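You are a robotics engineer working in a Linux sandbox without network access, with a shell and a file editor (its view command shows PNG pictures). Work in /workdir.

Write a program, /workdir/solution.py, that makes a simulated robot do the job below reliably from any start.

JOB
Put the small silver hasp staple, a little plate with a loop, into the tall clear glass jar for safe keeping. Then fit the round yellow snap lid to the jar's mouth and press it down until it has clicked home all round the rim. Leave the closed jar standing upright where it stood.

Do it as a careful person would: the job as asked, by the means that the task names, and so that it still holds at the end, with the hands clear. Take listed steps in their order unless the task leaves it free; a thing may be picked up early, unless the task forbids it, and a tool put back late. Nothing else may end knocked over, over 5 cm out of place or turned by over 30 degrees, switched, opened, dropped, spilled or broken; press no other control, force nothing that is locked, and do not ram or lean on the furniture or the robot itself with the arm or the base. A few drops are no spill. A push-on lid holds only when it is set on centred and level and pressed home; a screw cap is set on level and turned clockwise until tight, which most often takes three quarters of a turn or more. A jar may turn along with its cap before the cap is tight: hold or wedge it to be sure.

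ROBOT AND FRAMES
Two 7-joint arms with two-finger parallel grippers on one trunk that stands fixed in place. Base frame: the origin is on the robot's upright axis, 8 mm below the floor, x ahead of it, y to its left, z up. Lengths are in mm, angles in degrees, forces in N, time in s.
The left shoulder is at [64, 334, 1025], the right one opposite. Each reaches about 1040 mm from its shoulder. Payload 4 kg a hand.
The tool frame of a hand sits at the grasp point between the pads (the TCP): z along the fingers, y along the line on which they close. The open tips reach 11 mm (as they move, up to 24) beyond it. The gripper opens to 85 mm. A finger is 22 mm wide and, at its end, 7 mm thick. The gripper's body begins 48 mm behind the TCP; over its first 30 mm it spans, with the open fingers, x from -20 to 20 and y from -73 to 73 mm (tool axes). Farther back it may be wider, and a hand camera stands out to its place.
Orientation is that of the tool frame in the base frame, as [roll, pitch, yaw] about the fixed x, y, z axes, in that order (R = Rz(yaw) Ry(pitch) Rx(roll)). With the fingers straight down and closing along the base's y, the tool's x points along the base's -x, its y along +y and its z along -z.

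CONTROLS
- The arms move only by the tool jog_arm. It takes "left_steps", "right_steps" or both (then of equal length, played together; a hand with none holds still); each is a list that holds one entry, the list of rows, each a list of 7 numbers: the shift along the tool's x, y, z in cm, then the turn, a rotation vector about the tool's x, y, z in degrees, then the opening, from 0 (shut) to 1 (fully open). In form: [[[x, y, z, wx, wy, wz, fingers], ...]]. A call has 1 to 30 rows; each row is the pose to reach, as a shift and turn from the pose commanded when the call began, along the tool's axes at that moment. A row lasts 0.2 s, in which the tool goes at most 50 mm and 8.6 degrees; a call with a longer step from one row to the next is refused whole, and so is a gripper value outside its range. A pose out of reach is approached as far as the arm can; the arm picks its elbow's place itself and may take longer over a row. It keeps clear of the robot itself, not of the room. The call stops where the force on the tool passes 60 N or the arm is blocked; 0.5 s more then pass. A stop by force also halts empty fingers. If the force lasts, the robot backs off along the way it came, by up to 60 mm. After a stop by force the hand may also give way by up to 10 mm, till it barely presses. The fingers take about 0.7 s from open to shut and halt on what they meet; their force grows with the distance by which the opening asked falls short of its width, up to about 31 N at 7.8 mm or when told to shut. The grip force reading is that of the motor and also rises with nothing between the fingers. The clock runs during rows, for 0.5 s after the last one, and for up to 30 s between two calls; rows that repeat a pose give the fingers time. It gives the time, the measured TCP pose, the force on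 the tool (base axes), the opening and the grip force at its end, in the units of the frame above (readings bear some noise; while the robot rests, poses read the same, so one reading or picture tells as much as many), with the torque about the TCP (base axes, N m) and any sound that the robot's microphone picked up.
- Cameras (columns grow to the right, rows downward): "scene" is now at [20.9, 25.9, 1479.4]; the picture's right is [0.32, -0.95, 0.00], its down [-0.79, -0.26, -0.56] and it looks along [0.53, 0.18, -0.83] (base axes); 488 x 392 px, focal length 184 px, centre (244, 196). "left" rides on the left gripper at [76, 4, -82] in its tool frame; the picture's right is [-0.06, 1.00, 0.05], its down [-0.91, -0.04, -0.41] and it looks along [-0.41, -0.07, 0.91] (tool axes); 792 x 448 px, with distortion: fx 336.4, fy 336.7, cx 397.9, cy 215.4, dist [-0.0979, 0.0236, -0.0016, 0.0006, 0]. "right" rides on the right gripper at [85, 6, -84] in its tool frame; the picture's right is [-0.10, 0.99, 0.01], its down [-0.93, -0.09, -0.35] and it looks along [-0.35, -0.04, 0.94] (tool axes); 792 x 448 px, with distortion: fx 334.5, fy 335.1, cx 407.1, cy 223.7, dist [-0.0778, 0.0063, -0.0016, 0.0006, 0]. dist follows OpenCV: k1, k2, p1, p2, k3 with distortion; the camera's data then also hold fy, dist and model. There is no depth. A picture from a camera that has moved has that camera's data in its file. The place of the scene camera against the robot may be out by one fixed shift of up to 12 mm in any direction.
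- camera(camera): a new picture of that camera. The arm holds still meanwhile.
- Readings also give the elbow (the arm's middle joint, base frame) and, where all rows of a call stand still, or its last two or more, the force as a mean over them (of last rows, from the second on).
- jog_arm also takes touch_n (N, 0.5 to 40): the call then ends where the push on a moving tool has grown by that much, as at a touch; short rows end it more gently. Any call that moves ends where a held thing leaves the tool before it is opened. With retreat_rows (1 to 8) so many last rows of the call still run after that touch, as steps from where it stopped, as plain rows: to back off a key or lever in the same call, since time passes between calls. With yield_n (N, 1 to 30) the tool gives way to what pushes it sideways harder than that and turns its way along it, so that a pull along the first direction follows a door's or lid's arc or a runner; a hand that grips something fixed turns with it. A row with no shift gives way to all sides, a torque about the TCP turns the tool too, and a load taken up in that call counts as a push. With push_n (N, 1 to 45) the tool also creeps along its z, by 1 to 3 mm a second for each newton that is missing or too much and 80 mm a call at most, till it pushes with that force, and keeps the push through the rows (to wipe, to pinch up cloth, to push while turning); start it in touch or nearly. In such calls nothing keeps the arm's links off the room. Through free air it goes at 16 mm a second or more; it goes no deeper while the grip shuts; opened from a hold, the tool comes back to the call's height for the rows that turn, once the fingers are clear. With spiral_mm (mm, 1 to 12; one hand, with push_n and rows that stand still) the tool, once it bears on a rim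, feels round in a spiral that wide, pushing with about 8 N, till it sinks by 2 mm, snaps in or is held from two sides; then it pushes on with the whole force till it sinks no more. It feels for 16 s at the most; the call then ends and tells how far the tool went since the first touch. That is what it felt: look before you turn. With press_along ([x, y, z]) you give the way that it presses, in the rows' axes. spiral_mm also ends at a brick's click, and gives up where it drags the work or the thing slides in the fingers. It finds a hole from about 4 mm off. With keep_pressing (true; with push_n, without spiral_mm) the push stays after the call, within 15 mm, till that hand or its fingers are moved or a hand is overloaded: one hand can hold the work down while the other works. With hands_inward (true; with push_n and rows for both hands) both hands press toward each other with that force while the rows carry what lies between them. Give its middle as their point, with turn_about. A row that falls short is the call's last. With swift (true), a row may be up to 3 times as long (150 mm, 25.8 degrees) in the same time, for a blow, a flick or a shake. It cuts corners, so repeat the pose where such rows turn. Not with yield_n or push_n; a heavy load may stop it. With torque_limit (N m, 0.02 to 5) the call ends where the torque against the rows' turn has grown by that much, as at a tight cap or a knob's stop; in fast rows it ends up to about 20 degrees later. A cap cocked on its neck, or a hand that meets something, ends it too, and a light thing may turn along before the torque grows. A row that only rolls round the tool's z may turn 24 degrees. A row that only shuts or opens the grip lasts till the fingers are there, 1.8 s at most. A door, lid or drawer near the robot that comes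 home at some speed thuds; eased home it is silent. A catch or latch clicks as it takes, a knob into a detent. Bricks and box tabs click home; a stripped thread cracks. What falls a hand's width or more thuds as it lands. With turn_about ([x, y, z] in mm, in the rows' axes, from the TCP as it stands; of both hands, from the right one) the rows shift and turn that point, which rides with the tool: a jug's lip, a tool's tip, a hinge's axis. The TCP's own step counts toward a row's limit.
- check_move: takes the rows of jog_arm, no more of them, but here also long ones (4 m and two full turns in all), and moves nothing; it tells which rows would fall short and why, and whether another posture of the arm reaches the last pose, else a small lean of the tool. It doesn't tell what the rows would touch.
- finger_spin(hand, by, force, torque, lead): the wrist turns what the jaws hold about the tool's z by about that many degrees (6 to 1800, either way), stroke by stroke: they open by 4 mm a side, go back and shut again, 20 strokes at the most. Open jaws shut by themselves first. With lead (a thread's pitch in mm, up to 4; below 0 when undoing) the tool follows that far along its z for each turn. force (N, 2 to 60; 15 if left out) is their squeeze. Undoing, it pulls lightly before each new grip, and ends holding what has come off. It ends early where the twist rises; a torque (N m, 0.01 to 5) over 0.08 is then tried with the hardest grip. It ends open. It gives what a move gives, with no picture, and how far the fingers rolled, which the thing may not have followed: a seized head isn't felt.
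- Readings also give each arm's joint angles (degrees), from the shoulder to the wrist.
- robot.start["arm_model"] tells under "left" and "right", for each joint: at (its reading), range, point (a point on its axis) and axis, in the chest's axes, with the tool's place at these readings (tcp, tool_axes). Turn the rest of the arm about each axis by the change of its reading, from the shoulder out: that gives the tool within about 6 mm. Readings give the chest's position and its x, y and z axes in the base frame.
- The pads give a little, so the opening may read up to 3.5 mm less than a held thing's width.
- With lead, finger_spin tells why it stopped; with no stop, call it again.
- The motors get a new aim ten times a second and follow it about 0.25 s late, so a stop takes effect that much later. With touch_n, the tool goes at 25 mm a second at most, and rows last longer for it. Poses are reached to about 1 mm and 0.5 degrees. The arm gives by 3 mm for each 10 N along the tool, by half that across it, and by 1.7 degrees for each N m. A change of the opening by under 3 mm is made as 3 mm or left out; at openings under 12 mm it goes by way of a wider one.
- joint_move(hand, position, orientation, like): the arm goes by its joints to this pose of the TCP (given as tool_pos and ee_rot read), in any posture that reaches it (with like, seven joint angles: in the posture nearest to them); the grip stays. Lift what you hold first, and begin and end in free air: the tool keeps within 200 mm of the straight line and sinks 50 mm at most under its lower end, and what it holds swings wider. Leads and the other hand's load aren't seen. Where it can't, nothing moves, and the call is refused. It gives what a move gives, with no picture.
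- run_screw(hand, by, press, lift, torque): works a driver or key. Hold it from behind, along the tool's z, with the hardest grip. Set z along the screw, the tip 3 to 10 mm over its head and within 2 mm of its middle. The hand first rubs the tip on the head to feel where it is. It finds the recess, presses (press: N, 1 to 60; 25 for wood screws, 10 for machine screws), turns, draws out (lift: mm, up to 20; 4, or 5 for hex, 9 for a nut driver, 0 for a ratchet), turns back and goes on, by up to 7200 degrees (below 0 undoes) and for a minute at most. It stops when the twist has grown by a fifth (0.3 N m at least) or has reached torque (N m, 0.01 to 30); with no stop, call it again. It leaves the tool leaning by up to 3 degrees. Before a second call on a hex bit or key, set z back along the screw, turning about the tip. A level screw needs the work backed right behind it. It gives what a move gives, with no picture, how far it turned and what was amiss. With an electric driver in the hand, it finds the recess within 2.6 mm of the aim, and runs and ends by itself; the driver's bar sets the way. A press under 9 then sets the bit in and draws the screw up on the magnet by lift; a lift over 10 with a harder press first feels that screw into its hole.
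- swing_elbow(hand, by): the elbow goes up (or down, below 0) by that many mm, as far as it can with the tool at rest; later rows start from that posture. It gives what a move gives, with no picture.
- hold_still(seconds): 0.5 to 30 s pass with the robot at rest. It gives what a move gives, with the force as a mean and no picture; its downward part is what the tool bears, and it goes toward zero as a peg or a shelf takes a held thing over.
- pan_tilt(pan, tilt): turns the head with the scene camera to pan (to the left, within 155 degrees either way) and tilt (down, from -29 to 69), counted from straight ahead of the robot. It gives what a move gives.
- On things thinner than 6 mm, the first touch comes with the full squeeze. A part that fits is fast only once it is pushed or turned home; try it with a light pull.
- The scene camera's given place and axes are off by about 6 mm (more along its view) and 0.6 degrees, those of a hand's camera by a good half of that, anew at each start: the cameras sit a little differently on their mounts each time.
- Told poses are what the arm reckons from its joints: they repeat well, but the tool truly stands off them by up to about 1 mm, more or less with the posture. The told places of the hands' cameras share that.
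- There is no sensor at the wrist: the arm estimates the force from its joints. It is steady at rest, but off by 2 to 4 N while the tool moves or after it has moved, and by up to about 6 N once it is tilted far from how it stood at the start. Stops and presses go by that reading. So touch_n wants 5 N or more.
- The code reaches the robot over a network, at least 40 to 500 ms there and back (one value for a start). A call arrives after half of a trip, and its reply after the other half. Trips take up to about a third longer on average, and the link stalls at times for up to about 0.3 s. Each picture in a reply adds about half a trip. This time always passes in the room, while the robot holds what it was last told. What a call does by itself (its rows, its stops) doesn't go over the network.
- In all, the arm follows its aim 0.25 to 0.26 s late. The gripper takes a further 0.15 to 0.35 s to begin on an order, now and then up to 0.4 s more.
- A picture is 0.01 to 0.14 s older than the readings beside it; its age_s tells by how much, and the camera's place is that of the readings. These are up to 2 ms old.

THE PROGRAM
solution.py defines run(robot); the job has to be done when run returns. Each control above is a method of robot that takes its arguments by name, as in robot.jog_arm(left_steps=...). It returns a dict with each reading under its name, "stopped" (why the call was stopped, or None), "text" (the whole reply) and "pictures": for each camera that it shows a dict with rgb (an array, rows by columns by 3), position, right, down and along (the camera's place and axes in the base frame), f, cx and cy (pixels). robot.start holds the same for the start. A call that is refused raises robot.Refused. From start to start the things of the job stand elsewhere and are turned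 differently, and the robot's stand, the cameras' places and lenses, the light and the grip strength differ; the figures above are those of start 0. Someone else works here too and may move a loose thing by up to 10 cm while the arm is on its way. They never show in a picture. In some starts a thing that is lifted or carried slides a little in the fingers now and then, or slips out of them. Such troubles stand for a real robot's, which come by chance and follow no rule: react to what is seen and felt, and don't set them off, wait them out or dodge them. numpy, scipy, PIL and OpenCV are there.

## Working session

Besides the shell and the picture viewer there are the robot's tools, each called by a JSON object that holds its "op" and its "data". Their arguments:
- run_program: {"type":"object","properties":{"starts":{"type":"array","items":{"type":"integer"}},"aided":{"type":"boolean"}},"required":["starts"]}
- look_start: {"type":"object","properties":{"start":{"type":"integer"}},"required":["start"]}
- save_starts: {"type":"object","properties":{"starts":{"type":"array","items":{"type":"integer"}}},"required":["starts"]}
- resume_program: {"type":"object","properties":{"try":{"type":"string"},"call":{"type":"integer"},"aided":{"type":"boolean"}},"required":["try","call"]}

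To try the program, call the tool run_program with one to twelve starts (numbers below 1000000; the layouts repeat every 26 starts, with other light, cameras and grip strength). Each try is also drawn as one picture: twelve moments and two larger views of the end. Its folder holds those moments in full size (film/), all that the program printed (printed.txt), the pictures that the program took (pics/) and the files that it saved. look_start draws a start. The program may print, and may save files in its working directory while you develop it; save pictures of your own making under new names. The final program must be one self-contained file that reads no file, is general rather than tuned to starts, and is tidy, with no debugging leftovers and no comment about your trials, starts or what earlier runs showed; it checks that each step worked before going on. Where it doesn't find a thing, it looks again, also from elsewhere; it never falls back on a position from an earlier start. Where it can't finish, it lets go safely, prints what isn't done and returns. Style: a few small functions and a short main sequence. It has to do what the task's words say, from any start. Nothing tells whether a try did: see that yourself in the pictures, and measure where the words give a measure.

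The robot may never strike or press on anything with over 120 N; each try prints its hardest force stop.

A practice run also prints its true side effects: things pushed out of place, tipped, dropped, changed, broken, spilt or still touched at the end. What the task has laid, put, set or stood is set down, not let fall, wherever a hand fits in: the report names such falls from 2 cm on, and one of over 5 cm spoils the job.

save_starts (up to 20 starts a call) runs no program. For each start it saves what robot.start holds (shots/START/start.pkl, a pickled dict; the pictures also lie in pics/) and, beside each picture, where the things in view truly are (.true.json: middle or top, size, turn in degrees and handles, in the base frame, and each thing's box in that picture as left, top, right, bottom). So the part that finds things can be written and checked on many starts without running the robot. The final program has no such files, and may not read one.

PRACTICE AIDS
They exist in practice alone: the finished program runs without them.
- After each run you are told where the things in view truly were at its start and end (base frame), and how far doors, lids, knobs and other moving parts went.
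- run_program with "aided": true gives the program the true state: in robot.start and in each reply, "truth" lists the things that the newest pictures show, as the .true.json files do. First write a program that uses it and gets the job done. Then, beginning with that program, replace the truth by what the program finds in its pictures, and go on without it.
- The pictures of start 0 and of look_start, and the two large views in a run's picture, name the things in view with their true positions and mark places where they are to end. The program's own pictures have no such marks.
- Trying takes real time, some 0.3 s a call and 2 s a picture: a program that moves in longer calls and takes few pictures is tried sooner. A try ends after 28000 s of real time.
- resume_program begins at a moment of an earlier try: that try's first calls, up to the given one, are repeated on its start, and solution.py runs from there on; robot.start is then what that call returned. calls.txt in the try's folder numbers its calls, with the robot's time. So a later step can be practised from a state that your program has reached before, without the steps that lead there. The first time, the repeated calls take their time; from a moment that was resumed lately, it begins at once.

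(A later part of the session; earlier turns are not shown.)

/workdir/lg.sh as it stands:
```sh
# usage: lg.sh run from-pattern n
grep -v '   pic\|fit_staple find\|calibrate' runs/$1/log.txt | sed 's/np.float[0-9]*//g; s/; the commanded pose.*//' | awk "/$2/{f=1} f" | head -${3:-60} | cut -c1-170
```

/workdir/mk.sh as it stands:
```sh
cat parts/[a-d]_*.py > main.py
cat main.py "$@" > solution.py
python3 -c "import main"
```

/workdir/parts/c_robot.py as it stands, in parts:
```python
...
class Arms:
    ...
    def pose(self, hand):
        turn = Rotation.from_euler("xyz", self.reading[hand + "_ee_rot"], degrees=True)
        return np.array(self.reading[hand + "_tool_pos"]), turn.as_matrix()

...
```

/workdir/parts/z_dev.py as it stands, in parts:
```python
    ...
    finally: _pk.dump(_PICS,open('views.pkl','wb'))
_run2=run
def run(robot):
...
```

```bash
cd /workdir && python3 - <<'E'
s=open('parts/z_dev.py').read()
s=s[:s.index('_run2=run')]
open('parts/z_dev.py','w').write(s)
E
sh mk.sh parts/z_dev.py; cat runs/017_start5/printed.txt | head -20; sh lg.sh 017_start5 plan_carry 130
```

```text
close_jar: the lid does not sink into the jar's mouth
close_jar: the lid is not between the hands
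close_jar: the lid is not between the hands
close_jar: the lid is not between the hands
close_jar: the lid is not between the hands
close_jar: the lid is not between the hands
Not done: the staple is in the jar, but the lid is not pressed home.
Traceback (most recent call last):
  File "solution.py", line 849, in run
    for h in HANDS: robot.joint_move(hand=h,position=[500,600*SIDE[h],1300],orientation=Rotation.from_matrix(attitude(70*SIDE[h],-50)).as_euler('xyz',degrees=True).tolist())
                    ~~~~~~~~~~~~~~~~^^^^^^^^^^^^^^^^^^^^^^^^^^^^^^^^^^^^^^^^^^^^^^^^^^^^^^^^^^^^^^^^^^^^^^^^^^^^^^^^^^^^^^^^^^^^^^^^^^^^^^^^^^^^^^^^^^^^^^^^^^^^^^^^^^^^^^^^^
166.4 reach_round_lid/fit_lid {'jaws': 60} True  
      l [ 735.   -95.4 1006.7] err [0.7 0.4 0.3] hd -81 F [0.5, -0.2, 1.1] op 60.4 [  5  76 -99  33  60  72  42]
      r [ 719.8 -235.1 1006.7] err [0.2 0.2 0.3] hd 69 F [-1.7, 2.0, -2.1] op 60.0 [-32  53 -51  63  -4  59  73]
   check_jar [0.03 0.03]
   search lid_evidence fit_level_lid/reach_round_lid/fit_lid [ 745.   -168.75  777.25] [0. 0.] 0.82
176.3 reach_round_lid/fit_lid {'step': 8, 'touch_n': 10} True  
      l [733.9 -96.9 802.4] err [ 0.3  0.1 -0. ] hd -81 F [1.9, 0.9, 1.5] op 60.4 [  0  93 -93  47  65  55  44]
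      r [ 719.3 -236.4  802.1] err [ 0.3  0.1 -0.3] hd 69 F [-0.6, 0.2, -1.5] op 60.0 [-33  70 -48  73  -1  39  84]
   search lid_evidence fit_near_lid/reach_round_lid/fit_lid [ 745.75 -169.    777.25] [-2.34  0.  ] 0.76
179.5 reach_round_lid/fit_lid/close_jar {'step': 4, 'rest': 2} True  
      l [ 736.  -107.7  801.3] err [-0.1  0.5 -0.1] hd -81 F [0.3, 2.3, 1.0] op 60.4 [  1  93 -95  44  66  56  45]
      r [ 723.9 -226.3  801. ] err [ 0.2  0.2 -0.4] hd 69 F [-0.1, 0.5, -1.9] op 60.0 [-31  70 -48  72  -1  39  83]
181.3 move/fit_lid/close_jar {'step': 4, 'rest': 2, 'give': 40} True  
      l [ 738.2 -112.2  801.1] err [ 2.8  4.9 -0.3] hd -81 F [1.6, 8.7, 0.4] op 61.2 [  2  93 -94  43  66  56  45]
      r [ 726.2 -223.9  800.8] err [ 1.3 -6.3 -0.6] hd 69 F [-1.6, -5.5, -2.6] op 61.2 [-31  70 -47  72  -1  38  83]
   felt [ 747.7  -169.73  776.95] squeeze 12.0 pressure 6.3 idle 0.9 trim -0.1
183.5 move/fit_lid/close_jar {'step': 4, 'rest': 2, 'give': 40} True  
      l [ 739.9 -112.5  801.1] err [ 4.9  8.6 -0.2] hd -81 F [2.7, 12.9, 0.9] op 61.6 [  2  93 -94  42  65  56  45]
      r [ 727.5 -223.4  801.2] err [ 2.2 -9.8 -0.3] hd 69 F [-0.3, -10.3, -2.9] op 61.6 [-31  70 -47  72  -1  38  82]
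   felt [ 749.27 -169.69  777.14] squeeze 13.3 pressure 10.8 idle 0.9 trim -0.1
187.3 move/fit_lid/close_jar {'step': 4, 'rest': 2, 'give': 40} False stopped in row 8 (left hand): the held thing left the tool
      l [ 741.3 -112.5  821.2] err [ 6.4  9.9 -0.1] hd -81 F [-0.2, 3.5, 0.7] op 64.8 [  2  91 -94  43  65  56  43]
      r [ 726.8 -221.8  820.3] err [ 1.4 -9.5 -1.2] hd 69 F [-1.7, -0.7, -1.1] op 60.4 [-30  68 -47  73  -1  39  80]
   felt [ 750.21 -167.72  796.89] squeeze 20.0 pressure 1.3 idle 0.9 trim -0.7
189.5 move/fit_lid/close_jar {'step': 4, 'rest': 2, 'give': 40} True  
      l [ 742.3 -114.6  820.2] err [ 8.1 14.4 -0.5] hd -81 F [0.8, 18.1, 1.8] op 64.8 [  2  91 -93  44  65  55  42]
      r [ 729.4 -221.8  821. ] err [  3.3 -16.1  -1.2] hd 69 F [-3.3, -17.9, -4.2] op 61.6 [-30  67 -47  73  -1  38  80]
   felt [ 752.39 -169.04  796.84] squeeze 17.5 pressure 17.2 idle 0.9 trim -0.7
193.1 move/carry/fit_lid {'step': 15, 'rest': 2, 'give': 40} True  
      l [ 741.5 -113.7  990.2] err [ 7.1 12.8 -0.5] hd -81 F [1.7, 15.3, -1.0] op 64.8 [  7  77 -95  32  59  69  41]
      r [ 728.6 -221.8  991.4] err [  2.7 -13.6  -0.7] hd 69 F [-2.2, -14.2, -1.6] op 61.2 [-30  54 -49  64  -4  55  71]
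   felt [ 751.49 -168.4   966.99] squeeze 17.5 pressure 14.0 idle 0.9 trim -0.5
197.4 move/carry/fit_lid {'step': 15, 'rest': 2, 'give': 40} True  
      l [750.4 102.1 989.6] err [ 6.  14.8 -1.3] hd -81 F [3.6, 17.7, 1.5] op 64.0 [ -17   78 -102   46   57   76   49]
      r [738.4  -7.  990.3] err [  2.6 -12.7  -1.7] hd 69 F [-3.7, -17.1, -0.1] op 60.4 [ -6  54 -42  59  -2  46  55]
   felt [760.67  46.96 966.  ] squeeze 15.2 pressure 16.8 idle 0.9 trim -0.5
201.6 move/carry/fit_lid {'step': 15, 'rest': 2, 'give': 40} True  
      l [757.1 317.8 989.6] err [ 2.5 14.3 -1.3] hd -81 F [5.4, 16.6, -0.2] op 63.2 [ -29   79 -104   30   53   93   70]
      r [746.1 208.2 991. ] err [ 0.6 -9.1 -0.9] hd 69 F [-7.3, -14.0, -1.2] op 60.4 [ 24  67 -32  24   2  56  40]
   felt [767.68 262.27 966.31] squeeze 14.0 pressure 15.0 idle 0.9 trim -0.3
203.7 move/centre/set_lid_on {'step': 5, 'rest': 2, 'give': 40} True  
      l [756.9 317.4 970.5] err [ 2.2 12.8 -1.2] hd -81 F [5.3, 16.0, 0.5] op 63.2 [ -30   80 -104   32   53   91   70]
      r [746.  207.6 971.6] err [ 0.6 -8.5 -0.6] hd 69 F [-4.8, -12.3, -1.0] op 60.4 [ 22  67 -32  27   2  53  41]
   felt [767.56 261.81 947.08] squeeze 14.0 pressure 13.7 idle 0.9 trim -0.1
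205.1 move/centre/set_lid_on {'step': 5, 'rest': 2, 'give': 40} True  
      l [755.5 314.7 970.6] err [ 2.8 13.1 -1.9] hd -81 F [5.7, 14.9, 0.0] op 63.2 [ -30   80 -103   34   53   90   69]
      r [744.3 204.9 971.7] err [ 0.9 -8.2 -1. ] hd 69 F [-5.5, -12.6, -1.4] op 60.4 [ 22  66 -33  29   2  52  41]
   felt [766.   259.08 947.18] squeeze 14.0 pressure 13.3 idle 0.9 trim 0.1
206.5 move/centre/set_lid_on {'step': 5, 'rest': 2, 'give': 40} True  
      l [754.9 314.  972. ] err [ 2.5 12.7 -1.3] hd -81 F [4.8, 16.0, -0.4] op 63.2 [ -30   80 -103   34   53   90   69]
      r [743.6 204.3 972.7] err [ 0.5 -8.5 -0.3] hd 69 F [-4.3, -13.8, -1.5] op 60.4 [ 22  66 -33  30   2  52  41]
   felt [765.29 258.42 948.38] squeeze 14.0 pressure 14.4 idle 0.9 trim 0.2
208.0 move/centre/set_lid_on {'step': 5, 'rest': 2, 'give': 40} True  
      l [754.8 314.3 971.5] err [ 2.1 12.7 -1.2] hd -81 F [5.9, 14.3, -2.0] op 63.2 [ -30   80 -103   34   53   90   69]
      r [743.8 204.4 971.8] err [ 0.4 -8.7 -0.6] hd 69 F [-4.0, -13.5, -2.9] op 60.4 [ 22  66 -33  30   2  52  41]
   felt [765.41 258.63 947.68] squeeze 14.0 pressure 13.4 idle 0.9 trim 0.1
211.4 move/set_lid_on/fit_lid {'step': 2, 'rest': 2, 'give': 40} True  
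      l [755.1 314.9 957.5] err [ 2.4 13.3  4.9] hd -81 F [4.7, 16.8, 8.3] op 63.2 [ -30   82 -105   35   54   90   69]
      r [744.2 204.7 958.6] err [ 0.8 -8.4  6.1] hd 69 F [-6.2, -14.2, 4.0] op 60.4 [ 21  67 -33  32   1  49  42]
   felt [765.72 259.11 934.26] squeeze 12.8 pressure 15.1 idle 0.9 trim 0.3
      TRUTH glass storage jar [766.0, 258.0, 859.0] 0 -22.0
      TRUTH lid [766.0, 258.0, 946.0] 3 -91.0
   search lid_evidence fit_near_lid/set_lid_on/fit_lid [764.22 260.11 933.76] [ 6.25 -2.34] 0.65
214.9 move/centre/set_lid_on {'step': 5, 'rest': 2, 'give': 40} True  
      l [754.7 318.3 970.6] err [ 2.2 11.5 -2.1] hd -81 F [3.8, 15.4, 0.1] op 62.8 [ -30   81 -104   33   54   91   70]
      r [743.6 208.1 971.2] err [ 0.7 -7.7 -1. ] hd 69 F [-4.4, -10.7, -1.0] op 60.4 [ 22  66 -32  29   2  52  41]
   felt [765.2  262.34 946.91] squeeze 12.8 pressure 12.5 idle 0.9 trim 0.3
216.3 move/centre/set_lid_on {'step': 5, 'rest': 2, 'give': 40} True  
      l [752.6 315.7 972.5] err [ 2.  11.7 -1.5] hd -81 F [6.0, 13.3, -1.2] op 62.8 [ -30   81 -104   34   54   91   69]
      r [741.2 205.6 973.2] err [ 0.2 -7.5 -0.3] hd 69 F [-3.8, -12.1, -1.3] op 60.4 [ 22  66 -32  30   2  51  41]
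   felt [762.93 259.78 948.84] squeeze 12.8 pressure 12.2 idle 0.9 trim 0.4
219.8 move/set_lid_on/fit_lid {'step': 2, 'rest': 2, 'give': 40} True  
      l [753.  315.8 957.5] err [ 2.4 11.8  3.4] hd -81 F [3.0, 13.4, 6.9] op 62.8 [ -31   82 -104   35   53   90   69]
      r [741.9 205.5 958.6] err [ 0.9 -7.6  5.2] hd 69 F [-3.7, -13.2, 3.4] op 60.4 [ 21  66 -33  33   1  48  42]
   felt [763.43 259.81 934.21] squeeze 12.8 pressure 12.7 idle 0.9 trim 0.6
      TRUTH lid [764.0, 259.0, 946.0] 3 -91.0
   search lid_evidence fit_near_lid/set_lid_on/fit_lid [762.18 261.06 933.71] [ 5.47 -1.56] 0.63
223.1 move/centre/set_lid_on {'step': 5, 'rest': 2, 'give': 40} True  
      l [752.3 319.2 971.4] err [ 2.2 11.8 -1.6] hd -81 F [4.5, 13.9, 1.2] op 62.8 [ -31   80 -103   34   53   91   70]
      r [741.3 208.8 971.7] err [ 0.8 -7.7 -0.1] hd 69 F [-3.9, -14.4, -1.1] op 60.4 [ 22  66 -32  30   2  51  41]
   felt [762.77 263.16 947.56] squeeze 12.8 pressure 13.6 idle 0.9 trim 0.5
224.5 move/centre/set_lid_on {'step': 5, 'rest': 2, 'give': 40} True  
      l [750.1 316.1 972.3] err [ 1.9 11.5 -1.3] hd -81 F [4.6, 13.6, -1.3] op 62.8 [ -31   80 -103   35   53   90   69]
      r [739.2 205.6 972.6] err [ 0.6 -8.   0. ] hd 69 F [-3.9, -10.7, -1.5] op 60.4 [ 22  65 -32  32   1  51  41]
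   felt [760.67 260.01 948.48] squeeze 12.8 pressure 11.6 idle 0.9 trim 0.5
228.5 move/set_lid_on/fit_lid {'step': 2, 'rest': 2, 'give': 40} True  
      l [750.5 317.2 964.5] err [ 2.3 12.6 10.9] hd -81 F [7.7, 16.6, 13.3] op 62.0 [ -31   82 -105   36   54   90   69]
      r [740.1 206.1 965.5] err [ 1.5 -7.5 12.9] hd 69 F [-5.6, -14.1, 9.5] op 60.0 [ 21  66 -34  33   1  48  43]
   felt [761.21 260.79 941.24] squeeze 11.6 pressure 15.0 idle 0.9 trim 0.7
      TRUTH lid [761.0, 260.0, 954.0] 0 -90.0
   search lid_evidence fit_near_lid/set_lid_on/fit_lid [760.21 261.79 941.74] [ 1.56 -0.78] 0.68
231.7 move/centre/set_lid_on {'step': 5, 'rest': 2, 'give': 40} True  
      l [749.7 319.7 969.8] err [ 1.5 10.1 -2.3] hd -81 F [3.7, 13.8, -3.5] op 62.0 [ -31   81 -104   34   54   91   69]
      r [738.4 208.7 970.9] err [-0.  -7.5  0.2] hd 69 F [-3.1, -11.7, -1.8] op 60.0 [ 22  66 -32  31   1  51  41]
   felt [759.87 263.24 946.22] squeeze 11.6 pressure 12.1 idle 0.9 trim 1.0
233.2 move/centre/set_lid_on {'step': 5, 'rest': 2, 'give': 40} True  
      l [748.6 318.9 971.2] err [ 1.3 11.2 -2.3] hd -81 F [4.5, 13.1, -3.5] op 62.0 [ -31   81 -104   35   54   91   69]
      r [737.6 208.1 972.4] err [ 0.1 -6.2  1. ] hd 69 F [-3.1, -10.1, 0.0] op 60.0 [ 22  65 -32  32   1  50  41]
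   felt [758.89 262.58 947.69] squeeze 12.8 pressure 11.0 idle 0.9 trim 1.3
234.6 move/centre/set_lid_on {'step': 5, 'rest': 2, 'give': 40} True  
      l [748.9 317.  970.8] err [ 1.7 11.8 -2.5] hd -81 F [5.9, 13.2, -1.5] op 62.0 [ -31   81 -104   35   54   91   68]
      r [737.9 206.1 971.5] err [ 0.3 -8.1  0.8] hd 69 F [-3.8, -12.1, 0.1] op 60.0 [ 22  65 -33  32   1  50  41]
   felt [759.21 260.63 947.  ] squeeze 12.8 pressure 12.2 idle 0.9 trim 1.5
236.1 move/centre/set_lid_on {'step': 5, 'rest': 2, 'give': 40} True  
      l [749.1 318.1 970.8] err [ 2.2 12.2 -2.9] hd -81 F [6.3, 14.3, -2.3] op 62.0 [ -31   81 -104   35   54   91   69]
      r [737.9 206.9 971.2] err [ 0.5 -7.9  0.4] hd 69 F [-3.6, -12.3, -0.1] op 60.0 [ 22  65 -32  32   1  50  41]
   felt [759.39 261.55 946.87] squeeze 12.8 pressure 12.8 idle 0.9 trim 1.5
237.5 move/centre/set_lid_on {'step': 5, 'rest': 2, 'give': 40} True  
      l [748.2 317.8 971.4] err [ 1.7 12.2 -2.8] hd -81 F [5.0, 15.0, -1.9] op 62.0 [ -31   81 -104   35   54   91   68]
      r [737.1 207.  972.3] err [ 0.2 -7.6  1.2] hd 69 F [-3.5, -13.7, 0.5] op 60.0 [ 22  65 -32  32   1  50  41]
   felt [758.44 261.48 947.7 ] squeeze 12.8 pressure 13.8 idle 0.9 trim 1.8
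240.9 move/set_lid_on/fit_lid {'step': 2, 'rest': 2, 'give': 40} True  
      l [748.9 317.7 964.6] err [ 2.  12.3 10.6] hd -81 F [5.6, 17.4, 11.6] op 62.0 [ -32   82 -104   36   53   90   69]
      r [738.  206.7 965.1] err [ 0.6 -7.7 14.7] hd 69 F [-9.0, -14.6, 11.2] op 60.0 [ 21  65 -33  35   1  47  43]
   felt [759.3  261.29 941.09] squeeze 11.1 pressure 15.8 idle 0.9 trim 1.9
      TRUTH glass storage jar [766.0, 258.0, 859.0] 0 -23.0
      TRUTH lid [759.0, 260.0, 953.0] 0 -90.0
   search lid_evidence fit_near_lid/set_lid_on/fit_lid [758.3  262.29 942.09] [ 1.56 -0.78] 0.67
244.2 move/centre/set_lid_on {'step': 5, 'rest': 2, 'give': 40} True  
      l [747.8 321.8 970.2] err [ 1.5 10.7 -2.6] hd -81 F [4.8, 12.3, -0.3] op 62.0 [ -31   80 -104   35   53   91   69]
      r [736.6 210.5 970. ] err [ 0.2 -6.2  1. ] hd 69 F [-2.2, -11.4, -1.1] op 60.0 [ 22  65 -32  32   1  50  41]
   felt [758.01 265.2  945.99] squeeze 12.2 pressure 11.2 idle 0.9 trim 1.8
245.6 move/centre/set_lid_on {'step': 5, 'rest': 2, 'give': 40} True  
      l [747.3 318.5 971.1] err [ 2.1 11.4 -2.3] hd -81 F [5.1, 12.6, -2.5] op 62.0 [ -31   80 -103   36   53   90   69]
      r [736.  207.1 970.7] err [ 0.5 -7.8  0.8] hd 69 F [-4.3, -11.2, -0.2] op 60.0 [ 22  65 -32  33   1  50  41]
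   felt [757.57 261.84 946.77] squeeze 13.1 pressure 11.4 idle 0.9 trim 1.5
247.1 move/centre/set_lid_on {'step': 5, 'rest': 2, 'give': 40} True  
      l [746.7 319.1 970.9] err [ 2.2 12.5 -2.3] hd -81 F [5.9, 15.1, 0.2] op 62.0 [ -32   80 -103   36   53   90   68]
      r [735.7 207.9 970.7] err [ 0.7 -8.3  0.6] hd 69 F [-4.1, -11.8, -1.2] op 60.0 [ 22  65 -32  32   1  50  41]
```

```bash
cd /workdir && sh lg.sh 017_start5 '^247.1' 100 | tail -n +4 | grep -v '^      [lr] \[[456]' | head -90
```

```text
   felt [757.09 262.58 946.65] squeeze 13.1 pressure 13.0 idle 0.9 trim 1.4
250.5 move/set_lid_on/fit_lid {'step': 2, 'rest': 2, 'give': 40} True  
      l [746.6 319.5 964.6] err [ 2.1 12.9 11.6] hd -81 F [5.1, 17.0, 14.7] op 62.0 [ -32   82 -105   37   54   90   68]
      r [735.6 208.1 965. ] err [ 0.6 -8.1 14.7] hd 69 F [-6.4, -14.8, 13.3] op 60.0 [ 21  65 -33  35   1  47  42]
   felt [757.03 262.89 941.06] squeeze 11.6 pressure 15.5 idle 0.9 trim 1.5
      TRUTH lid [757.0, 262.0, 953.0] 0 -90.0
   search lid_evidence fit_near_lid/set_lid_on/fit_lid [756.03 263.89 942.06] [ 0.78 -0.78] 0.67
   felt [757.03 262.89 941.06] squeeze 10.1 pressure 15.5 idle 0.9 trim 1.5
253.6 move/carry/fit_lid {'step': 15, 'rest': 2, 'give': 40} True  
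      l [747.6 321.3 990.9] err [ 1.1  8.6 -2. ] hd -81 F [3.5, 9.6, -0.9] op 61.6 [ -30   79 -104   32   53   93   69]
      r [736.4 210.2 990.4] err [ 0.  -6.2  0.5] hd 69 F [-3.6, -7.9, -0.2] op 60.0 [ 23  65 -32  29   1  53  40]
   felt [757.73 264.67 966.51] squeeze 13.0 pressure 8.2 idle 0.9 trim 1.3
257.8 move/carry/fit_lid {'step': 15, 'rest': 2, 'give': 40} True  
      l [743.6 105.6 990.9] err [ 3.1 11.8 -1.8] hd -81 F [2.8, 12.6, -0.6] op 61.6 [ -18   78 -102   47   57   77   49]
      r [732.   -5.6 989.9] err [ 1.  -8.9 -0.2] hd 69 F [-1.8, -10.9, -0.5] op 60.0 [ -6  54 -44  61  -2  45  56]
   felt [753.58  48.88 966.2 ] squeeze 14.2 pressure 11.0 idle 0.9 trim 0.9
262.0 move/carry/fit_lid {'step': 15, 'rest': 2, 'give': 40} True  
      l [ 740.  -111.7  990.7] err [ 5.2 11.6 -1.6] hd -81 F [0.0, 15.7, -1.1] op 61.6 [  7  77 -97  31  60  71  43]
      r [ 727.6 -222.8  990.5] err [  2.1 -11.4  -0. ] hd 69 F [-1.6, -11.3, -1.8] op 59.6 [-30  54 -50  64  -4  56  72]
   felt [ 749.66 -168.38  966.35] squeeze 14.2 pressure 12.6 idle 0.9 trim 0.7
268.0 move/fit_lid/close_jar {'step': 8, 'rest': 2, 'give': 40} True  
      l [ 740.3 -112.1  801.2] err [ 5.5 11.2 -0.9] hd -81 F [1.9, 13.2, 1.3] op 61.6 [  2  92 -93  43  65  55  44]
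      r [ 728.3 -223.3  801.3] err [  2.8 -11.9   0.6] hd 69 F [-2.8, -13.4, -1.8] op 59.6 [-31  70 -47  72   0  38  82]
   felt [ 750.21 -168.81  777.04] squeeze 14.2 pressure 12.6 idle 0.9 trim 0.6
270.6 back_off/release {'step': 4} True  
      l [ 737.9 -100.4  801.2] err [-0.5 -0.2  0. ] hd -81 F [0.7, 0.6, 1.3] op 61.2 [  1  93 -93  44  64  55  46]
      r [ 724.5 -234.2  801.5] err [0.5 0.3 0.2] hd 69 F [0.3, -0.1, -2.8] op 60.4 [-32  71 -48  71   0  40  84]
273.8 back_off/rise {'step': 20} True  
      l [ 737.5 -100.5 1017.9] err [-0.9 -0.3  0.7] hd -81 F [-0.5, 1.4, 1.0] op 61.2 [  7  75 -97  29  58  74  44]
      r [ 723.8 -234.7 1017.3] err [-0.2 -0.2  0.1] hd 69 F [-1.7, 1.3, -1.4] op 60.4 [-31  53 -50  60  -4  61  72]
275.4 rise {'jaws': 85} True  ['heard: thud']
      l [ 737.6 -100.3 1017.7] err [-0.8 -0.1  0.5] hd -81 F [-0.4, 1.5, 1.5] op 85.2 [  7  75 -97  29  58  74  44]
      r [ 723.8 -234.9 1017.4] err [-0.2 -0.4  0.2] hd 69 F [-1.6, 1.2, -1.7] op 85.2 [-31  53 -50  60  -4  61  72]
289.5 unfold/survey {} True  
      l [ 520.   310.  1090.1] err [0.  0.  0.1] hd -5 F [1.4, 1.1, 0.4] op 85.2 [-24  -7 -21 128 -49  11  51]
      r [ 520.1 -230.  1089.8] err [ 0.1  0.  -0.2] hd 10 F [-0.5, 1.4, -0.7] op 85.2 [ 25  -6  10 127  36   9 -38]
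306.7 unfold/survey {} True  
      l [ 609.9  110.  1069.9] err [-0.1  0.  -0.1] hd 20 F [0.1, 4.2, -2.5] op 85.2 [ 51  24  17  88  36  50 -76]
      r [ 679.8 -369.9 1049.8] err [-0.2  0.1 -0.2] hd 70 F [-0.7, 2.2, -2.8] op 85.2 [-47  54 -46  61 -24  73  94]
325.9 unfold/survey {} True  
      l [ 680.3  450.1 1050. ] err [0.3 0.1 0. ] hd -70 F [1.1, 1.3, 0.5] op 85.2 [ -52   83 -116   47   48   92   63]
      r [ 610.5  -19.7 1070.1] err [0.5 0.3 0.1] hd -20 F [-0.8, 0.2, -0.1] op 85.2 [ 76  38  55  76   3  53 -57]
   search jar_evidence survey [765.94 258.44 777.26] [] 0.75
   search lid_evidence fit_level_lid/survey [708.12  69.38 777.26] [0. 0.] 0.58
   search lid_evidence fit_level_lid/survey [743.44 254.69 924.63] [0. 0.] 0.1
   plan_carry close_jar (array([-72,  78]), array([-81,  69]))
332.5 reach_round_lid/fit_lid {'jaws': 60} True  
      l [ 685.7  139.3 1006.4] err [ 0.   0.9 -0. ] hd -72 F [0.9, 0.1, 0.5] op 60.4 [ -32   76 -103   72   59   66   30]
      r [ 693.1   -1.4 1007.2] err [0.1 0.2 0.8] hd 78 F [-0.8, -0.8, -2.7] op 60.4 [ -8  52 -45  61  -6  52  65]
   check_jar [0.7  0.75]
   search lid_evidence fit_level_lid/reach_round_lid/fit_lid [708.75  70.   777.26] [0. 0.] 0.7
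342.4 reach_round_lid/fit_lid {'step': 8, 'touch_n': 10} True  
   search lid_evidence fit_near_lid/reach_round_lid/fit_lid [709.    70.   769.76] [-2.34  9.38] 0.66
345.5 reach_round_lid/fit_lid/close_jar {'step': 4, 'rest': 2} True  
347.3 move/fit_lid/close_jar {'step': 4, 'rest': 2, 'give': 40} True  
   felt [709.33  70.07 777.76] squeeze 13.5 pressure 3.8 idle 0.8 trim 0.3
349.0 move/fit_lid/close_jar {'step': 4, 'rest': 2, 'give': 40} True  
   felt [711.01  69.82 777.51] squeeze 15.9 pressure 9.1 idle 0.8 trim 0.5
351.4 move/fit_lid/close_jar {'step': 4, 'rest': 2, 'give': 40} True  
353.3 back_off/release {'step': 4} True  
356.2 back_off/rise {'step': 20} True  
      l [ 688.3  128.8 1017.7] err [-0.5 -0.1  0.4] hd -72 F [2.6, 1.8, 0.9] op 60.4 [ -30   75 -103   70   59   67   30]
      r [ 696.5    8.9 1017.3] err [0.3 0.  0. ] hd 78 F [-0.7, 0.9, -2.7] op 60.4 [ -6  52 -44  58  -6  54  63]
357.8 rise {'jaws': 85} True  
      l [ 688.3  128.9 1017.2] err [-0.5 -0.  -0.1] hd -72 F [2.6, 1.7, 1.0] op 85.2 [ -30   75 -103   70   59   67   30]
      r [ 696.5    9.2 1017.5] err [0.3 0.3 0.2] hd 78 F [-1.0, 0.8, -2.4] op 85.2 [ -6  52 -44  58  -6  54  63]
371.4 unfold/survey {} True  
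      l [ 520.4  310.1 1089.6] err [ 0.4  0.1 -0.4] hd -5 F [0.9, 1.4, -0.4] op 85.2 [-19  -7 -16 128 -48  11  51]
      r [ 520.1 -230.1 1090.3] err [ 0.1 -0.1  0.3] hd 10 F [-0.8, 1.1, -0.5] op 85.2 [ 30  -6  14 127  38   9 -41]
      TRUTH hasp staple [774.0, 257.0, 793.0] 0 84.0
      TRUTH lid [713.0, 71.0, 789.0] 180 110.0
388.6 unfold/survey {} True  
      l [ 609.8  109.7 1070. ] err [-0.2 -0.3  0. ] hd 20 F [0.3, 2.5, -0.4] op 85.2 [ 50  23  16  88  37  50 -76]
      r [ 679.8 -370.1 1050.2] err [-0.2 -0.1  0.2] hd 70 F [-0.7, 0.7, -2.1] op 85.2 [-47  54 -45  61 -24  73  94]
407.6 unfold/survey {} True  
      l [ 679.6  449.9 1050.1] err [-0.4 -0.1  0.1] hd -70 F [2.2, -0.4, 0.1] op 85.2 [ -52   83 -116   47   48   91   62]
      r [ 610.3  -19.9 1070.1] err [0.3 0.1 0.1] hd -20 F [-1.5, 2.8, 1.4] op 85.2 [ 76  39  56  76   2  54 -56]
   search jar_evidence survey [765.94 258.44 777.12] [] 0.74
   search lid_evidence fit_level_lid/survey [712.5   71.88 777.12] [0. 0.] 0.56
   search lid_evidence fit_level_lid/survey [755.94 253.44 950.74] [0. 0.] 0.1
   plan_carry close_jar (array([-66,  84]), array([-81,  69]))
414.6 reach_round_lid/fit_lid {'jaws': 60} True  
      l [ 683.1  138.4 1006.6] err [0.1 0.2 0.3] hd -66 F [2.7, 2.1, 0.5] op 60.4 [ -33   74 -101   78   62   61   21]
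      r [ 704.8   -0.6 1006.9] err [-0.1 -0.3  0.6] hd 84 F [-0.9, 0.5, -1.6] op 60.4 [ -6  57 -46  51  -4  62  69]
   check_jar [0.73 0.75]
```

```bash
cd /workdir && cat > lh.sh <<'E'
# compact lid log
grep -v '   pic\|fit_staple\|calibrate' runs/$1/log.txt | sed 's/np.float[0-9]*//g; s/; the commanded pose.*//; s/ \[[ 0-9-]*\]$//; s/{.step.: \([0-9]*\).*give.: 40}/s\1/; s/  */ /g; s/ hd -*[0-9]*//' | awk "/${2:-plan_carry}/{f=1} f" | awk '/unfold/{s=2;next} s>0{s--;next} {print}' | awk '/^[0-9]/{printf "\n%s",$0;next} /^ [lr] /{sub(/^ [lr] \[[^]]*\]/,"|");printf " %s",$0;next} /felt/{printf "%s",$0;next} {printf "\n%s",$0}' | head -${3:-60} | cut -c1-260
E
cat runs/017_start10/printed.txt | head -7; sh lh.sh 017_start10 plan_carry 90
```

```text
stow_staple: the staple is not seen where it was sought
stow_staple: the fingers came up without the staple
close_jar: the lid is not between the hands
close_jar: the lid is not between the hands
close_jar: the lid is not between the hands
Done: the staple is in the jar and the lid has snapped home.
Traceback (most recent call last):

 plan_carry close_jar (array([-78, 90]), array([-78, 90]))
312.3 reach_round_lid/fit_lid {'jaws': 60} True  | err [ 0.2 -0.8 0. ] F [-0.4, -1.1, 0.7] op 60.3 | err [-0.4 -0. 0.4] F [-2.8, 2.6, -2.3] op 60.3
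 check_jar [0.47 0.62]
 search lid_evidence fit_level_lid/reach_round_lid/fit_lid [ 668.12 -140. 777.92] [0. 0.] 0.84
321.4 reach_round_lid/fit_lid {'step': 8, 'touch_n': 10} True  | err [-0. 0.2 0. ] F [-0.6, -2.1, 0.1] op 60.3 | err [-0.2 0. 0. ] F [-3.1, 2.1, -2.0] op 60.3
 search lid_evidence fit_near_lid/reach_round_lid/fit_lid [ 668.38 -139.75 777.92] [0. 0.78] 0.82
323.7 reach_round_lid/fit_lid/close_jar {'step': 4, 'rest': 2} True  | err [0.2 0.7 0. ] F [0.6, -2.1, 1.0] op 60.3 | err [ 0.4 -0.2 0.1] F [-3.1, 1.1, -3.4] op 60.3
326.0 move/fit_lid/close_jar s4 True  | err [ 1.9 5.7 -1.3] F [-0.2, 3.9, -1.2] op 64.5 | err [ 1.8 -6.1 0. ] F [-4.4, -5.5, -2.1] op 56.1 felt [ 670.3 -137.58 777.22] squeeze 12.1 pressure 6.2 idle -1.8 trim -0.1
327.9 move/fit_lid/close_jar s4 True  | err [ 2.5 8.4 -0.7] F [-1.3, 9.6, 0.2] op 62.4 | err [ 3.7 -10.5 -0.6] F [-1.5, -10.7, -2.6] op 60.0 felt [ 671.88 -140.12 777.32] squeeze 12.1 pressure 11.9 idle -1.8 trim -0.1
330.7 move/fit_lid/close_jar s4 True  | err [ 2.4 9.8 -3.7] F [-2.3, 12.5, -1.5] op 54.3 | err [ 4.4 -12. -0.6] F [-2.5, -10.6, -2.1] op 62.7 felt [ 672.48 -143.12 795.32] squeeze 12.1 pressure 13.3 idle -1.8 trim 1.5
333.8 move/carry/fit_lid s15 False stopped in row 8 (right hand): the held thing left the tool | err [ 3.1 9.5 -67.3] F [-0.6, -1.1, -0.4] op 52.8 | err [ 3.6 -11.7 -64.5] F [-4.8, 3.7, -3.1] op 62.7 felt [ 672.63 -143.55 901.49] squeeze 20.0 pressure -0.8 idl
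335.8 move/carry/fit_lid s15 True  | err [-0.5 0.7 0.2] F [0.4, -2.0, -0.1] op 59.7 | err [ 0.1 -0.6 -0.1] F [-2.1, 1.5, -3.1] op 60.3
337.2 back_off/release {'step': 4} True  | err [-0.9 0.4 0.6] F [0.6, -2.8, -1.6] op 59.7 | err [ 0.3 -0.3 -0.2] F [-3.1, 3.8, -2.1] op 60.3
338.2 back_off/rise {'step': 20} True  | err [-0.3 0.8 0.5] F [1.2, -2.4, -1.1] op 59.7 | err [ 0.3 -0.6 0.2] F [-3.5, 3.7, -4.1] op 60.3
339.4 rise {'jaws': 85} True  | err [-0.2 0.8 0.5] F [1.3, -2.6, -1.2] op 85.2 | err [ 0.3 -0.7 -0. ] F [-3.7, 3.6, -4.2] op 85.2
 search jar_evidence survey [724.38 112.81 777.71] [] 0.74
 search lid_evidence fit_level_lid/survey [ 671.88 -146.25 777.71] [0. 0.] 0.7
 search lid_evidence fit_level_lid/survey [737.5 105.31 936.96] [0. 0.] 0.08
 plan_carry close_jar (array([-78, 90]), array([-78, 90]))
396.1 reach_round_lid/fit_lid {'jaws': 60} True  | err [ 0.3 0. -0.3] F [-1.0, -3.0, -1.3] op 60.3 | err [-0.4 0.5 0. ] F [-5.0, 2.8, -4.8] op 60.3
 TRUTH lid [672.0, -146.0, 791.0] 0 -84.0
 check_jar [0.5 0.59]
 search lid_evidence fit_level_lid/reach_round_lid/fit_lid [ 671.88 -146.88 777.71] [0. 0.] 0.84
405.2 reach_round_lid/fit_lid {'step': 8, 'touch_n': 10} True  | err [ 0. -0.2 -0.1] F [0.1, -2.7, 0.8] op 60.3 | err [-0.1 -0.1 -0.1] F [-2.8, 2.5, -3.7] op 60.3
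 search lid_evidence fit_near_lid/reach_round_lid/fit_lid [ 671.88 -146.12 777.71] [0.78 0.78] 0.82
407.4 reach_round_lid/fit_lid/close_jar {'step': 4, 'rest': 2} True  | err [-0.2 -0. -0.6] F [-1.0, -2.5, -1.2] op 60.3 | err [ 0. 0.1 -0.2] F [-3.1, 1.3, -1.8] op 60.3
409.9 move/fit_lid/close_jar s4 True  | err [ 2. 6. -0.8] F [-3.2, 5.6, 0.3] op 56.1 | err [ 2.9 -8.7 0.7] F [0.2, -5.6, -2.7] op 59.7 felt [ 674.91 -148.42 777.27] squeeze 11.2 pressure 7.7 idle -2.0 trim 0.7
411.9 move/fit_lid/close_jar s4 True  | err [ 2.2 8. -1.7] F [-2.2, 7.9, -0.6] op 63.3 | err [ 3.4 -9.5 0.9] F [-0.6, -10.5, -0.5] op 59.1 felt [ 674.84 -145.62 777.4 ] squeeze 12.2 pressure 11.2 idle -2.0 trim 0.9
415.1 move/fit_lid/close_jar s4 True  | err [ 2.8 9.3 -3.2] F [-3.7, 9.6, -2.0] op 59.7 | err [ 4.4 -11.9 -0.5] F [0.8, -12.5, -3.0] op 59.7 felt [ 676.1 -147.39 795.63] squeeze 12.2 pressure 13.2 idle -2.0 trim 1.3
417.0 move/carry/fit_lid s15 False stopped in row 1 (right hand): the held thing left the tool | err [ 2.8 10.8 -162.3] F [-0.8, -1.8, 0.6] op 52.5 | err [ 4. -11.7 -158.7] F [-2.9, 0.5, -3.8] op 60.0 felt [ 676.21 -148.51 806.35] squeeze 19.6 pressure 0.7 idl
420.2 move/carry/fit_lid s15 True  | err [0.5 0.8 0.6] F [-0.9, -2.7, -2.1] op 61.5 | err [ 0.8 -0.5 0.2] F [-2.8, 2.1, -3.7] op 60.0
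421.6 back_off/release {'step': 4} True  | err [0.5 0.4 0.7] F [0.6, -2.7, -0.6] op 61.5 | err [ 0.4 -0.9 -0.4] F [-3.8, 1.2, -3.5] op 60.0
422.6 back_off/rise {'step': 20} True  | err [0.2 0.6 0.7] F [-0.2, -1.6, 0.4] op 61.5 | err [ 0.9 -0.5 0.2] F [-2.5, 2.0, -3.8] op 60.0
424.0 rise {'jaws': 85} True  | err [0.1 0.5 0.7] F [-0.2, -1.5, 0.5] op 85.2 | err [ 1. -0.6 0.2] F [-2.5, 2.1, -4.4] op 84.9
 search jar_evidence survey [724.38 112.81 777.57] [] 0.75
 search lid_evidence fit_level_lid/survey [ 676.88 -148.12 777.57] [0. 0.] 0.71
 search lid_evidence fit_level_lid/survey [727.5 115.31 931.82] [0. 0.] 0.08
 plan_carry close_jar (array([-75, 93]), array([-78, 90]))
482.3 reach_round_lid/fit_lid {'jaws': 60} True  | err [ 0.1 1. -1. ] F [-0.7, -2.6, -0.7] op 60.3 | err [-0.1 0.2 -0.2] F [-3.1, 1.3, -2.9] op 60.0
 TRUTH lid [677.0, -149.0, 791.0] 0 -80.0
 check_jar [0.44 0.47]
 search lid_evidence fit_level_lid/reach_round_lid/fit_lid [ 676.25 -148.75 777.57] [0. 0.] 0.84
492.1 reach_round_lid/fit_lid {'step': 8, 'touch_n': 10} True  | err [-0.6 -0.4 0.1] F [-0.6, -3.2, -0.6] op 60.3 | err [-0.1 -0. 0.1] F [-3.2, 1.9, -2.8] op 60.0
 search lid_evidence fit_near_lid/reach_round_lid/fit_lid [ 676.5 -148.5 777.57] [0. 0.] 0.81
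494.3 reach_round_lid/fit_lid/close_jar {'step': 4, 'rest': 2} True  | err [ 0.2 -0.4 0.2] F [-0.6, -1.7, -1.2] op 60.3 | err [-0.4 -0.3 -0. ] F [-2.2, -0.5, -2.5] op 60.0
496.6 move/fit_lid/close_jar s4 True  | err [ 0.8 4.5 -0.5] F [-2.2, 6.2, 0.1] op 58.5 | err [ 2.6 -6.4 0.5] F [0.3, -5.7, -2.2] op 64.5 felt [ 678.79 -151.15 777.69] squeeze 11.7 pressure 6.8 idle -0.7 trim 0.7
497.6 move/fit_lid/close_jar s4 False stopped in row 1 (right hand): the held thing left the tool | err [ 1.8 9.3 -2. ] F [-2.0, 0.7, 0.3] op 62.4 | err [ 3.9 -11.9 1.7] F [-3.4, -1.1, -2.0] op 57.3 felt [ 679.65 -148.37 777.23] squeeze 18.6 pressure 1.5 idle 
500.6 move/fit_lid/close_jar s4 True  | err [ 2.9 12.4 -3.3] F [-4.1, 16.4, -0.4] op 66.3 | err [ 6.2 -16.2 1.6] F [1.5, -17.4, -1.5] op 61.5 felt [ 681.53 -148.88 777.14] squeeze 15.7 pressure 17.8 idle -0.7 trim 1.7
503.6 move/fit_lid/close_jar s4 True  | err [ 1.5 10.2 -3. ] F [-5.2, 13.4, -2.1] op 60.0 | err [ 5.1 -13.3 -0.8] F [0.4, -13.6, -3.9] op 65.7 felt [ 680.43 -151.74 796.01] squeeze 15.7 pressure 14.5 idle -0.7 trim 1.7
507.0 move/carry/fit_lid s15 True  | err [ 2. 9.9 -2.3] F [-5.4, 13.8, -0.6] op 64.8 | err [ 4.6 -13.1 -1.6] F [1.0, -15.1, -2.9] op 62.4 felt [ 680.1 -149.36 966.08] squeeze 14.2 pressure 15.5 idle -0.7 trim 0.6
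510.3 move/carry/fit_lid s15 True  | err [ 2.2 10. -1.6] F [-3.4, 11.9, -0.9] op 61.5 | err [ 4.6 -12.2 -1.8] F [0.7, -11.8, -4.6] op 62.4 felt [704.26 -19.16 965.98] squeeze 14.2 pressure 12.7 idle -0.7 trim 0.1
514.4 move/carry/fit_lid s15 False stopped in row 11 (left hand): the held thing left the tool | err [-0.7 -1.4 -0.3] F [-1.0, -2.7, -0.8] op 60.3 | err [-1.7 1.2 -0. ] F [-4.2, 1.2, -2.2] op 60.3
515.9 back_off/release {'step': 4} True  | err [0.3 0.1 0.7] F [-0.2, -4.8, 0.2] op 60.3 | err [-0.5 0.1 0.3] F [-2.6, 3.2, -2.8] op 60.3
516.8 back_off/rise {'step': 20} True  | err [-0.1 0.2 0.2] F [-0.4, -2.7, -1.3] op 60.3 | err [-0.3 -0.1 0.1] F [-4.7, 1.8, -1.3] op 60.3
518.0 rise {'jaws': 85} True  | err [-0.1 0.1 0.2] F [-0.4, -2.7, -1.4] op 85.2 | err [-0.1 0.3 -0.2] F [-3.7, 1.7, -3.6] op 85.2
 TRUTH hasp staple [691.0, 124.0, 794.0] 92 69.0
 TRUTH glass storage jar [724.0, 112.0, 860.0] 0 -137.0
 TRUTH lid [724.0, 112.0, 946.0] 0 -68.0
 search jar_evidence survey [724.06 112.81 777.49] [] 0.66
 search lid_evidence fit_level_lid/survey [ 951.25 -421.88 777.49] [0. 0.] 0.24
 search lid_evidence fit_level_lid/survey [724.69 112.81 933.61] [0. 0.] 0.78
 plan_carry close_jar (array([-84, 84]), array([-84, 84]))
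572.3 reach_round_lid/fit_lid {'jaws': 60} True  | err [0.1 0.1 0.5] F [-0.1, -2.3, -0.2] op 60.3 | err [-0.5 -0.1 -0.1] F [-4.5, 2.2, -4.3] op 60.3
 check_jar [0.96 1.69]
 search lid_evidence fit_level_lid/reach_round_lid/fit_lid [724.06 112.19 933.61] [0. 0.] 0.84
575.1 reach_round_lid/fit_lid {'step': 8, 'touch_n': 10} True  | err [0.2 0.4 0. ] F [1.7, -1.9, 0.2] op 60.3 | err [-0.1 -0.2 -0.6] F [-2.4, -0.9, -3.5] op 60.3
 search lid_evidence fit_near_lid/reach_round_lid/fit_lid [724.06 112.44 932.61] [0. 0.] 0.78
577.4 reach_round_lid/fit_lid/close_jar {'step': 4, 'rest': 2} True  | err [-0.1 0.4 -0.1] F [-0.7, -2.4, -0.8] op 60.3 | err [-0.2 0.2 -0.1] F [-3.7, 2.0, -2.1] op 60.3
580.0 move/fit_lid/close_jar s4 True  | err [2. 7.2 0.7] F [-1.9, 5.6, 0.8] op 60.0 | err [ 2. -6.4 -0.6] F [-3.1, -5.0, -1.0] op 58.5 felt [726.34 113.26 932.46] squeeze 11.3 pressure 7.5 idle -2.2 trim -0.6
582.0 move/fit_lid/close_jar s4 True  | err [2.4 7.5 1. ] F [-0.2, 6.2, -2.3] op 63.9 | err [ 2. -7.6 -1.5] F [-3.7, -6.0, -2.0] op 63.6 felt [726.23 112.5 932.94] squeeze 14.1 pressure 8.3 idle -2.2 trim -1.0
584.9 move/fit_lid/close_jar s4 True  | err [ 4. 12.2 -0.5] F [1.1, 11.7, -2.3] op 62.1 | err [ 3.7 -12.1 -2.4] F [-5.5, -10.5, -3.3] op 58.5 felt [728.56 113.55 950.93] squeeze 14.1 pressure 13.3 idle -2.2 trim -1.2
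586.7 move/carry/fit_lid s15 True  | err [3.4 9.6 0. ] F [1.3, 8.8, 0.4] op 72.0 | err [ 2.7 -8.2 -2.1] F [-5.8, -7.4, -2.6] op 57.6 felt [727.13 117.8 967.25] squeeze 15.7 pressure 10.3 idle -2.2 trim -2.0
587.9 move/carry/fit_lid s15 True  | err [ 4.2 13.8 -1.1] F [1.8, 12.6, 0.4] op 63.9 | err [ 4.1 -12.4 -1.7] F [-6.2, -11.9, -1.7] op 58.5 felt [728.77 114.94 966.06] squeeze 15.7 pressure 14.4 idle -2.2 trim -1.1
589.1 move/carry/fit_lid s15 True  | err [ 4.4 14.3 -1.1] F [1.9, 12.4, 0.4] op 63.9 | err [ 4.6 -11.9 -1.2] F [-6.7, -13.3, -0.8] op 58.5 felt [729.09 115.61 966.33] squeeze 14.5 pressure 15.0 idle -2.2 trim -0.7
591.1 move/centre/set_lid_on s5 True  | err [ 4.5 12.1 -0.2] F [1.0, 11.6, -1.4] op 63.6 | err [ 4.3 -11.6 -2.4] F [-4.6, -10.9, -4.0] op 58.5 felt [728.96 114.59 946.65] squeeze 14.5 pressure 13.4 idle -2.2 trim -1.3
592.5 move/centre/set_lid_on s5 True  | err [ 4.1 12.2 -0.3] F [1.2, 11.7, -0.6] op 63.3 | err [ 3.8 -11.8 -2.4] F [-4.5, -10.5, -4.3] op 58.5 felt [723.64 112.65 947.92] squeeze 14.5 pressure 13.3 idle -2.2 trim -1.4
593.7 move/centre/set_lid_on s5 True  | err [ 3.6 12.1 -0.3] F [1.2, 11.7, -0.7] op 63.3 | err [ 3.3 -11.9 -2.5] F [-4.4, -10.5, -4.3] op 58.5 felt [723.64 112.65 947.97] squeeze 14.5 pressure 13.3 idle -2.2 trim -1.5
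595.0 move/centre/set_lid_on s5 True  | err [ 4.1 12.5 0. ] F [0.5, 12.3, -0.6] op 63.3 | err [ 4.1 -12. -1.8] F [-5.3, -10.1, -3.1] op 58.5 felt [724.7 113. 948.47] squeeze 14.5 pressure 13.4 idle -2.2 trim -1.4
596.1 move/centre/set_lid_on s5 True  | err [ 3.8 12.8 -0.5] F [1.9, 10.8, -0.9] op 63.3 | err [ 3.7 -11.5 -2.2] F [-5.8, -12.2, -3.3] op 58.5 felt [723.65 113.2 947.47] squeeze 14.5 pressure 13.7 idle -2.2 trim -1.3
599.1 move/set_lid_on/fit_lid s2 True ['heard: snap'] | err [ 4.3 13.1 5.2] F [-0.3, 12.7, 5.5] op 61.5 | err [ 4.2 -12.1 1.5] F [-4.9, -12.6, -0.3] op 58.8 felt [724.81 112.03 932.68] squeeze 13.4 pressure 14.8 idle -2.2 trim -1.8
 TRUTH glass storage jar [725.0, 112.0, 860.0] 0 -136.0
 TRUTH lid [725.0, 112.0, 945.0] 0 -73.0
 search lid_evidence fit_near_lid/set_lid_on/fit_lid [724.81 112.28 931.18] [ 0. -0.78] 0.72
601.1 back_off/release {'step': 4} False stopped in row 5 (left hand): the held thing left the tool | err [-0.7 -9.8 -1.6] F [0.9, -1.7, -0.6] op 60.3 | err [-1.4 10.1 -0.6] F [-2.8, 1.0, -0.3] op 56.1
602.3 back_off/release {'step': 4} True  | err [ 0.7 -0. -0.4] F [-0.4, -3.6, -0.2] op 60.0 | err [ 0.4 -0.2 -0.2] F [-1.5, 2.3, -1.5] op 60.3
604.0 press_lid/close_jar {'step': 10} True  | err [ 0.3 -0.1 0. ] F [-0.2, -2.9, 0.7] op 60.0 | err [ 0.1 -0.2 0.4] F [-3.8, 0.4, -3.3] op 60.3
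605.2 press_lid/close_jar {'jaws': 44, 'step': 15} True  | err [-0.3 0. -0.2] F [0.1, -3.0, -0.7] op 44.1 | err [-0.3 0. -0.5] F [-4.9, 4.6, -3.6] op 44.4
607.0 press_lid/close_jar {'step': 4, 'rest': 2} True  | err [ 0.4 -0.3 -0.1] F [0.5, -2.5, -0.7] op 44.1 | err [-0.7 0.5 -0.1] F [-4.6, 1.9, -1.7] op 44.4
608.4 press_lid/close_jar {'step': 3, 'rest': 2, 'give': 80} True  | err [-0.2 -0.4 0.9] F [-0.5, -5.2, 4.0] op 44.1 | err [0. 0.2 0.8] F [-1.4, 4.4, -0.7] op 44.4
```

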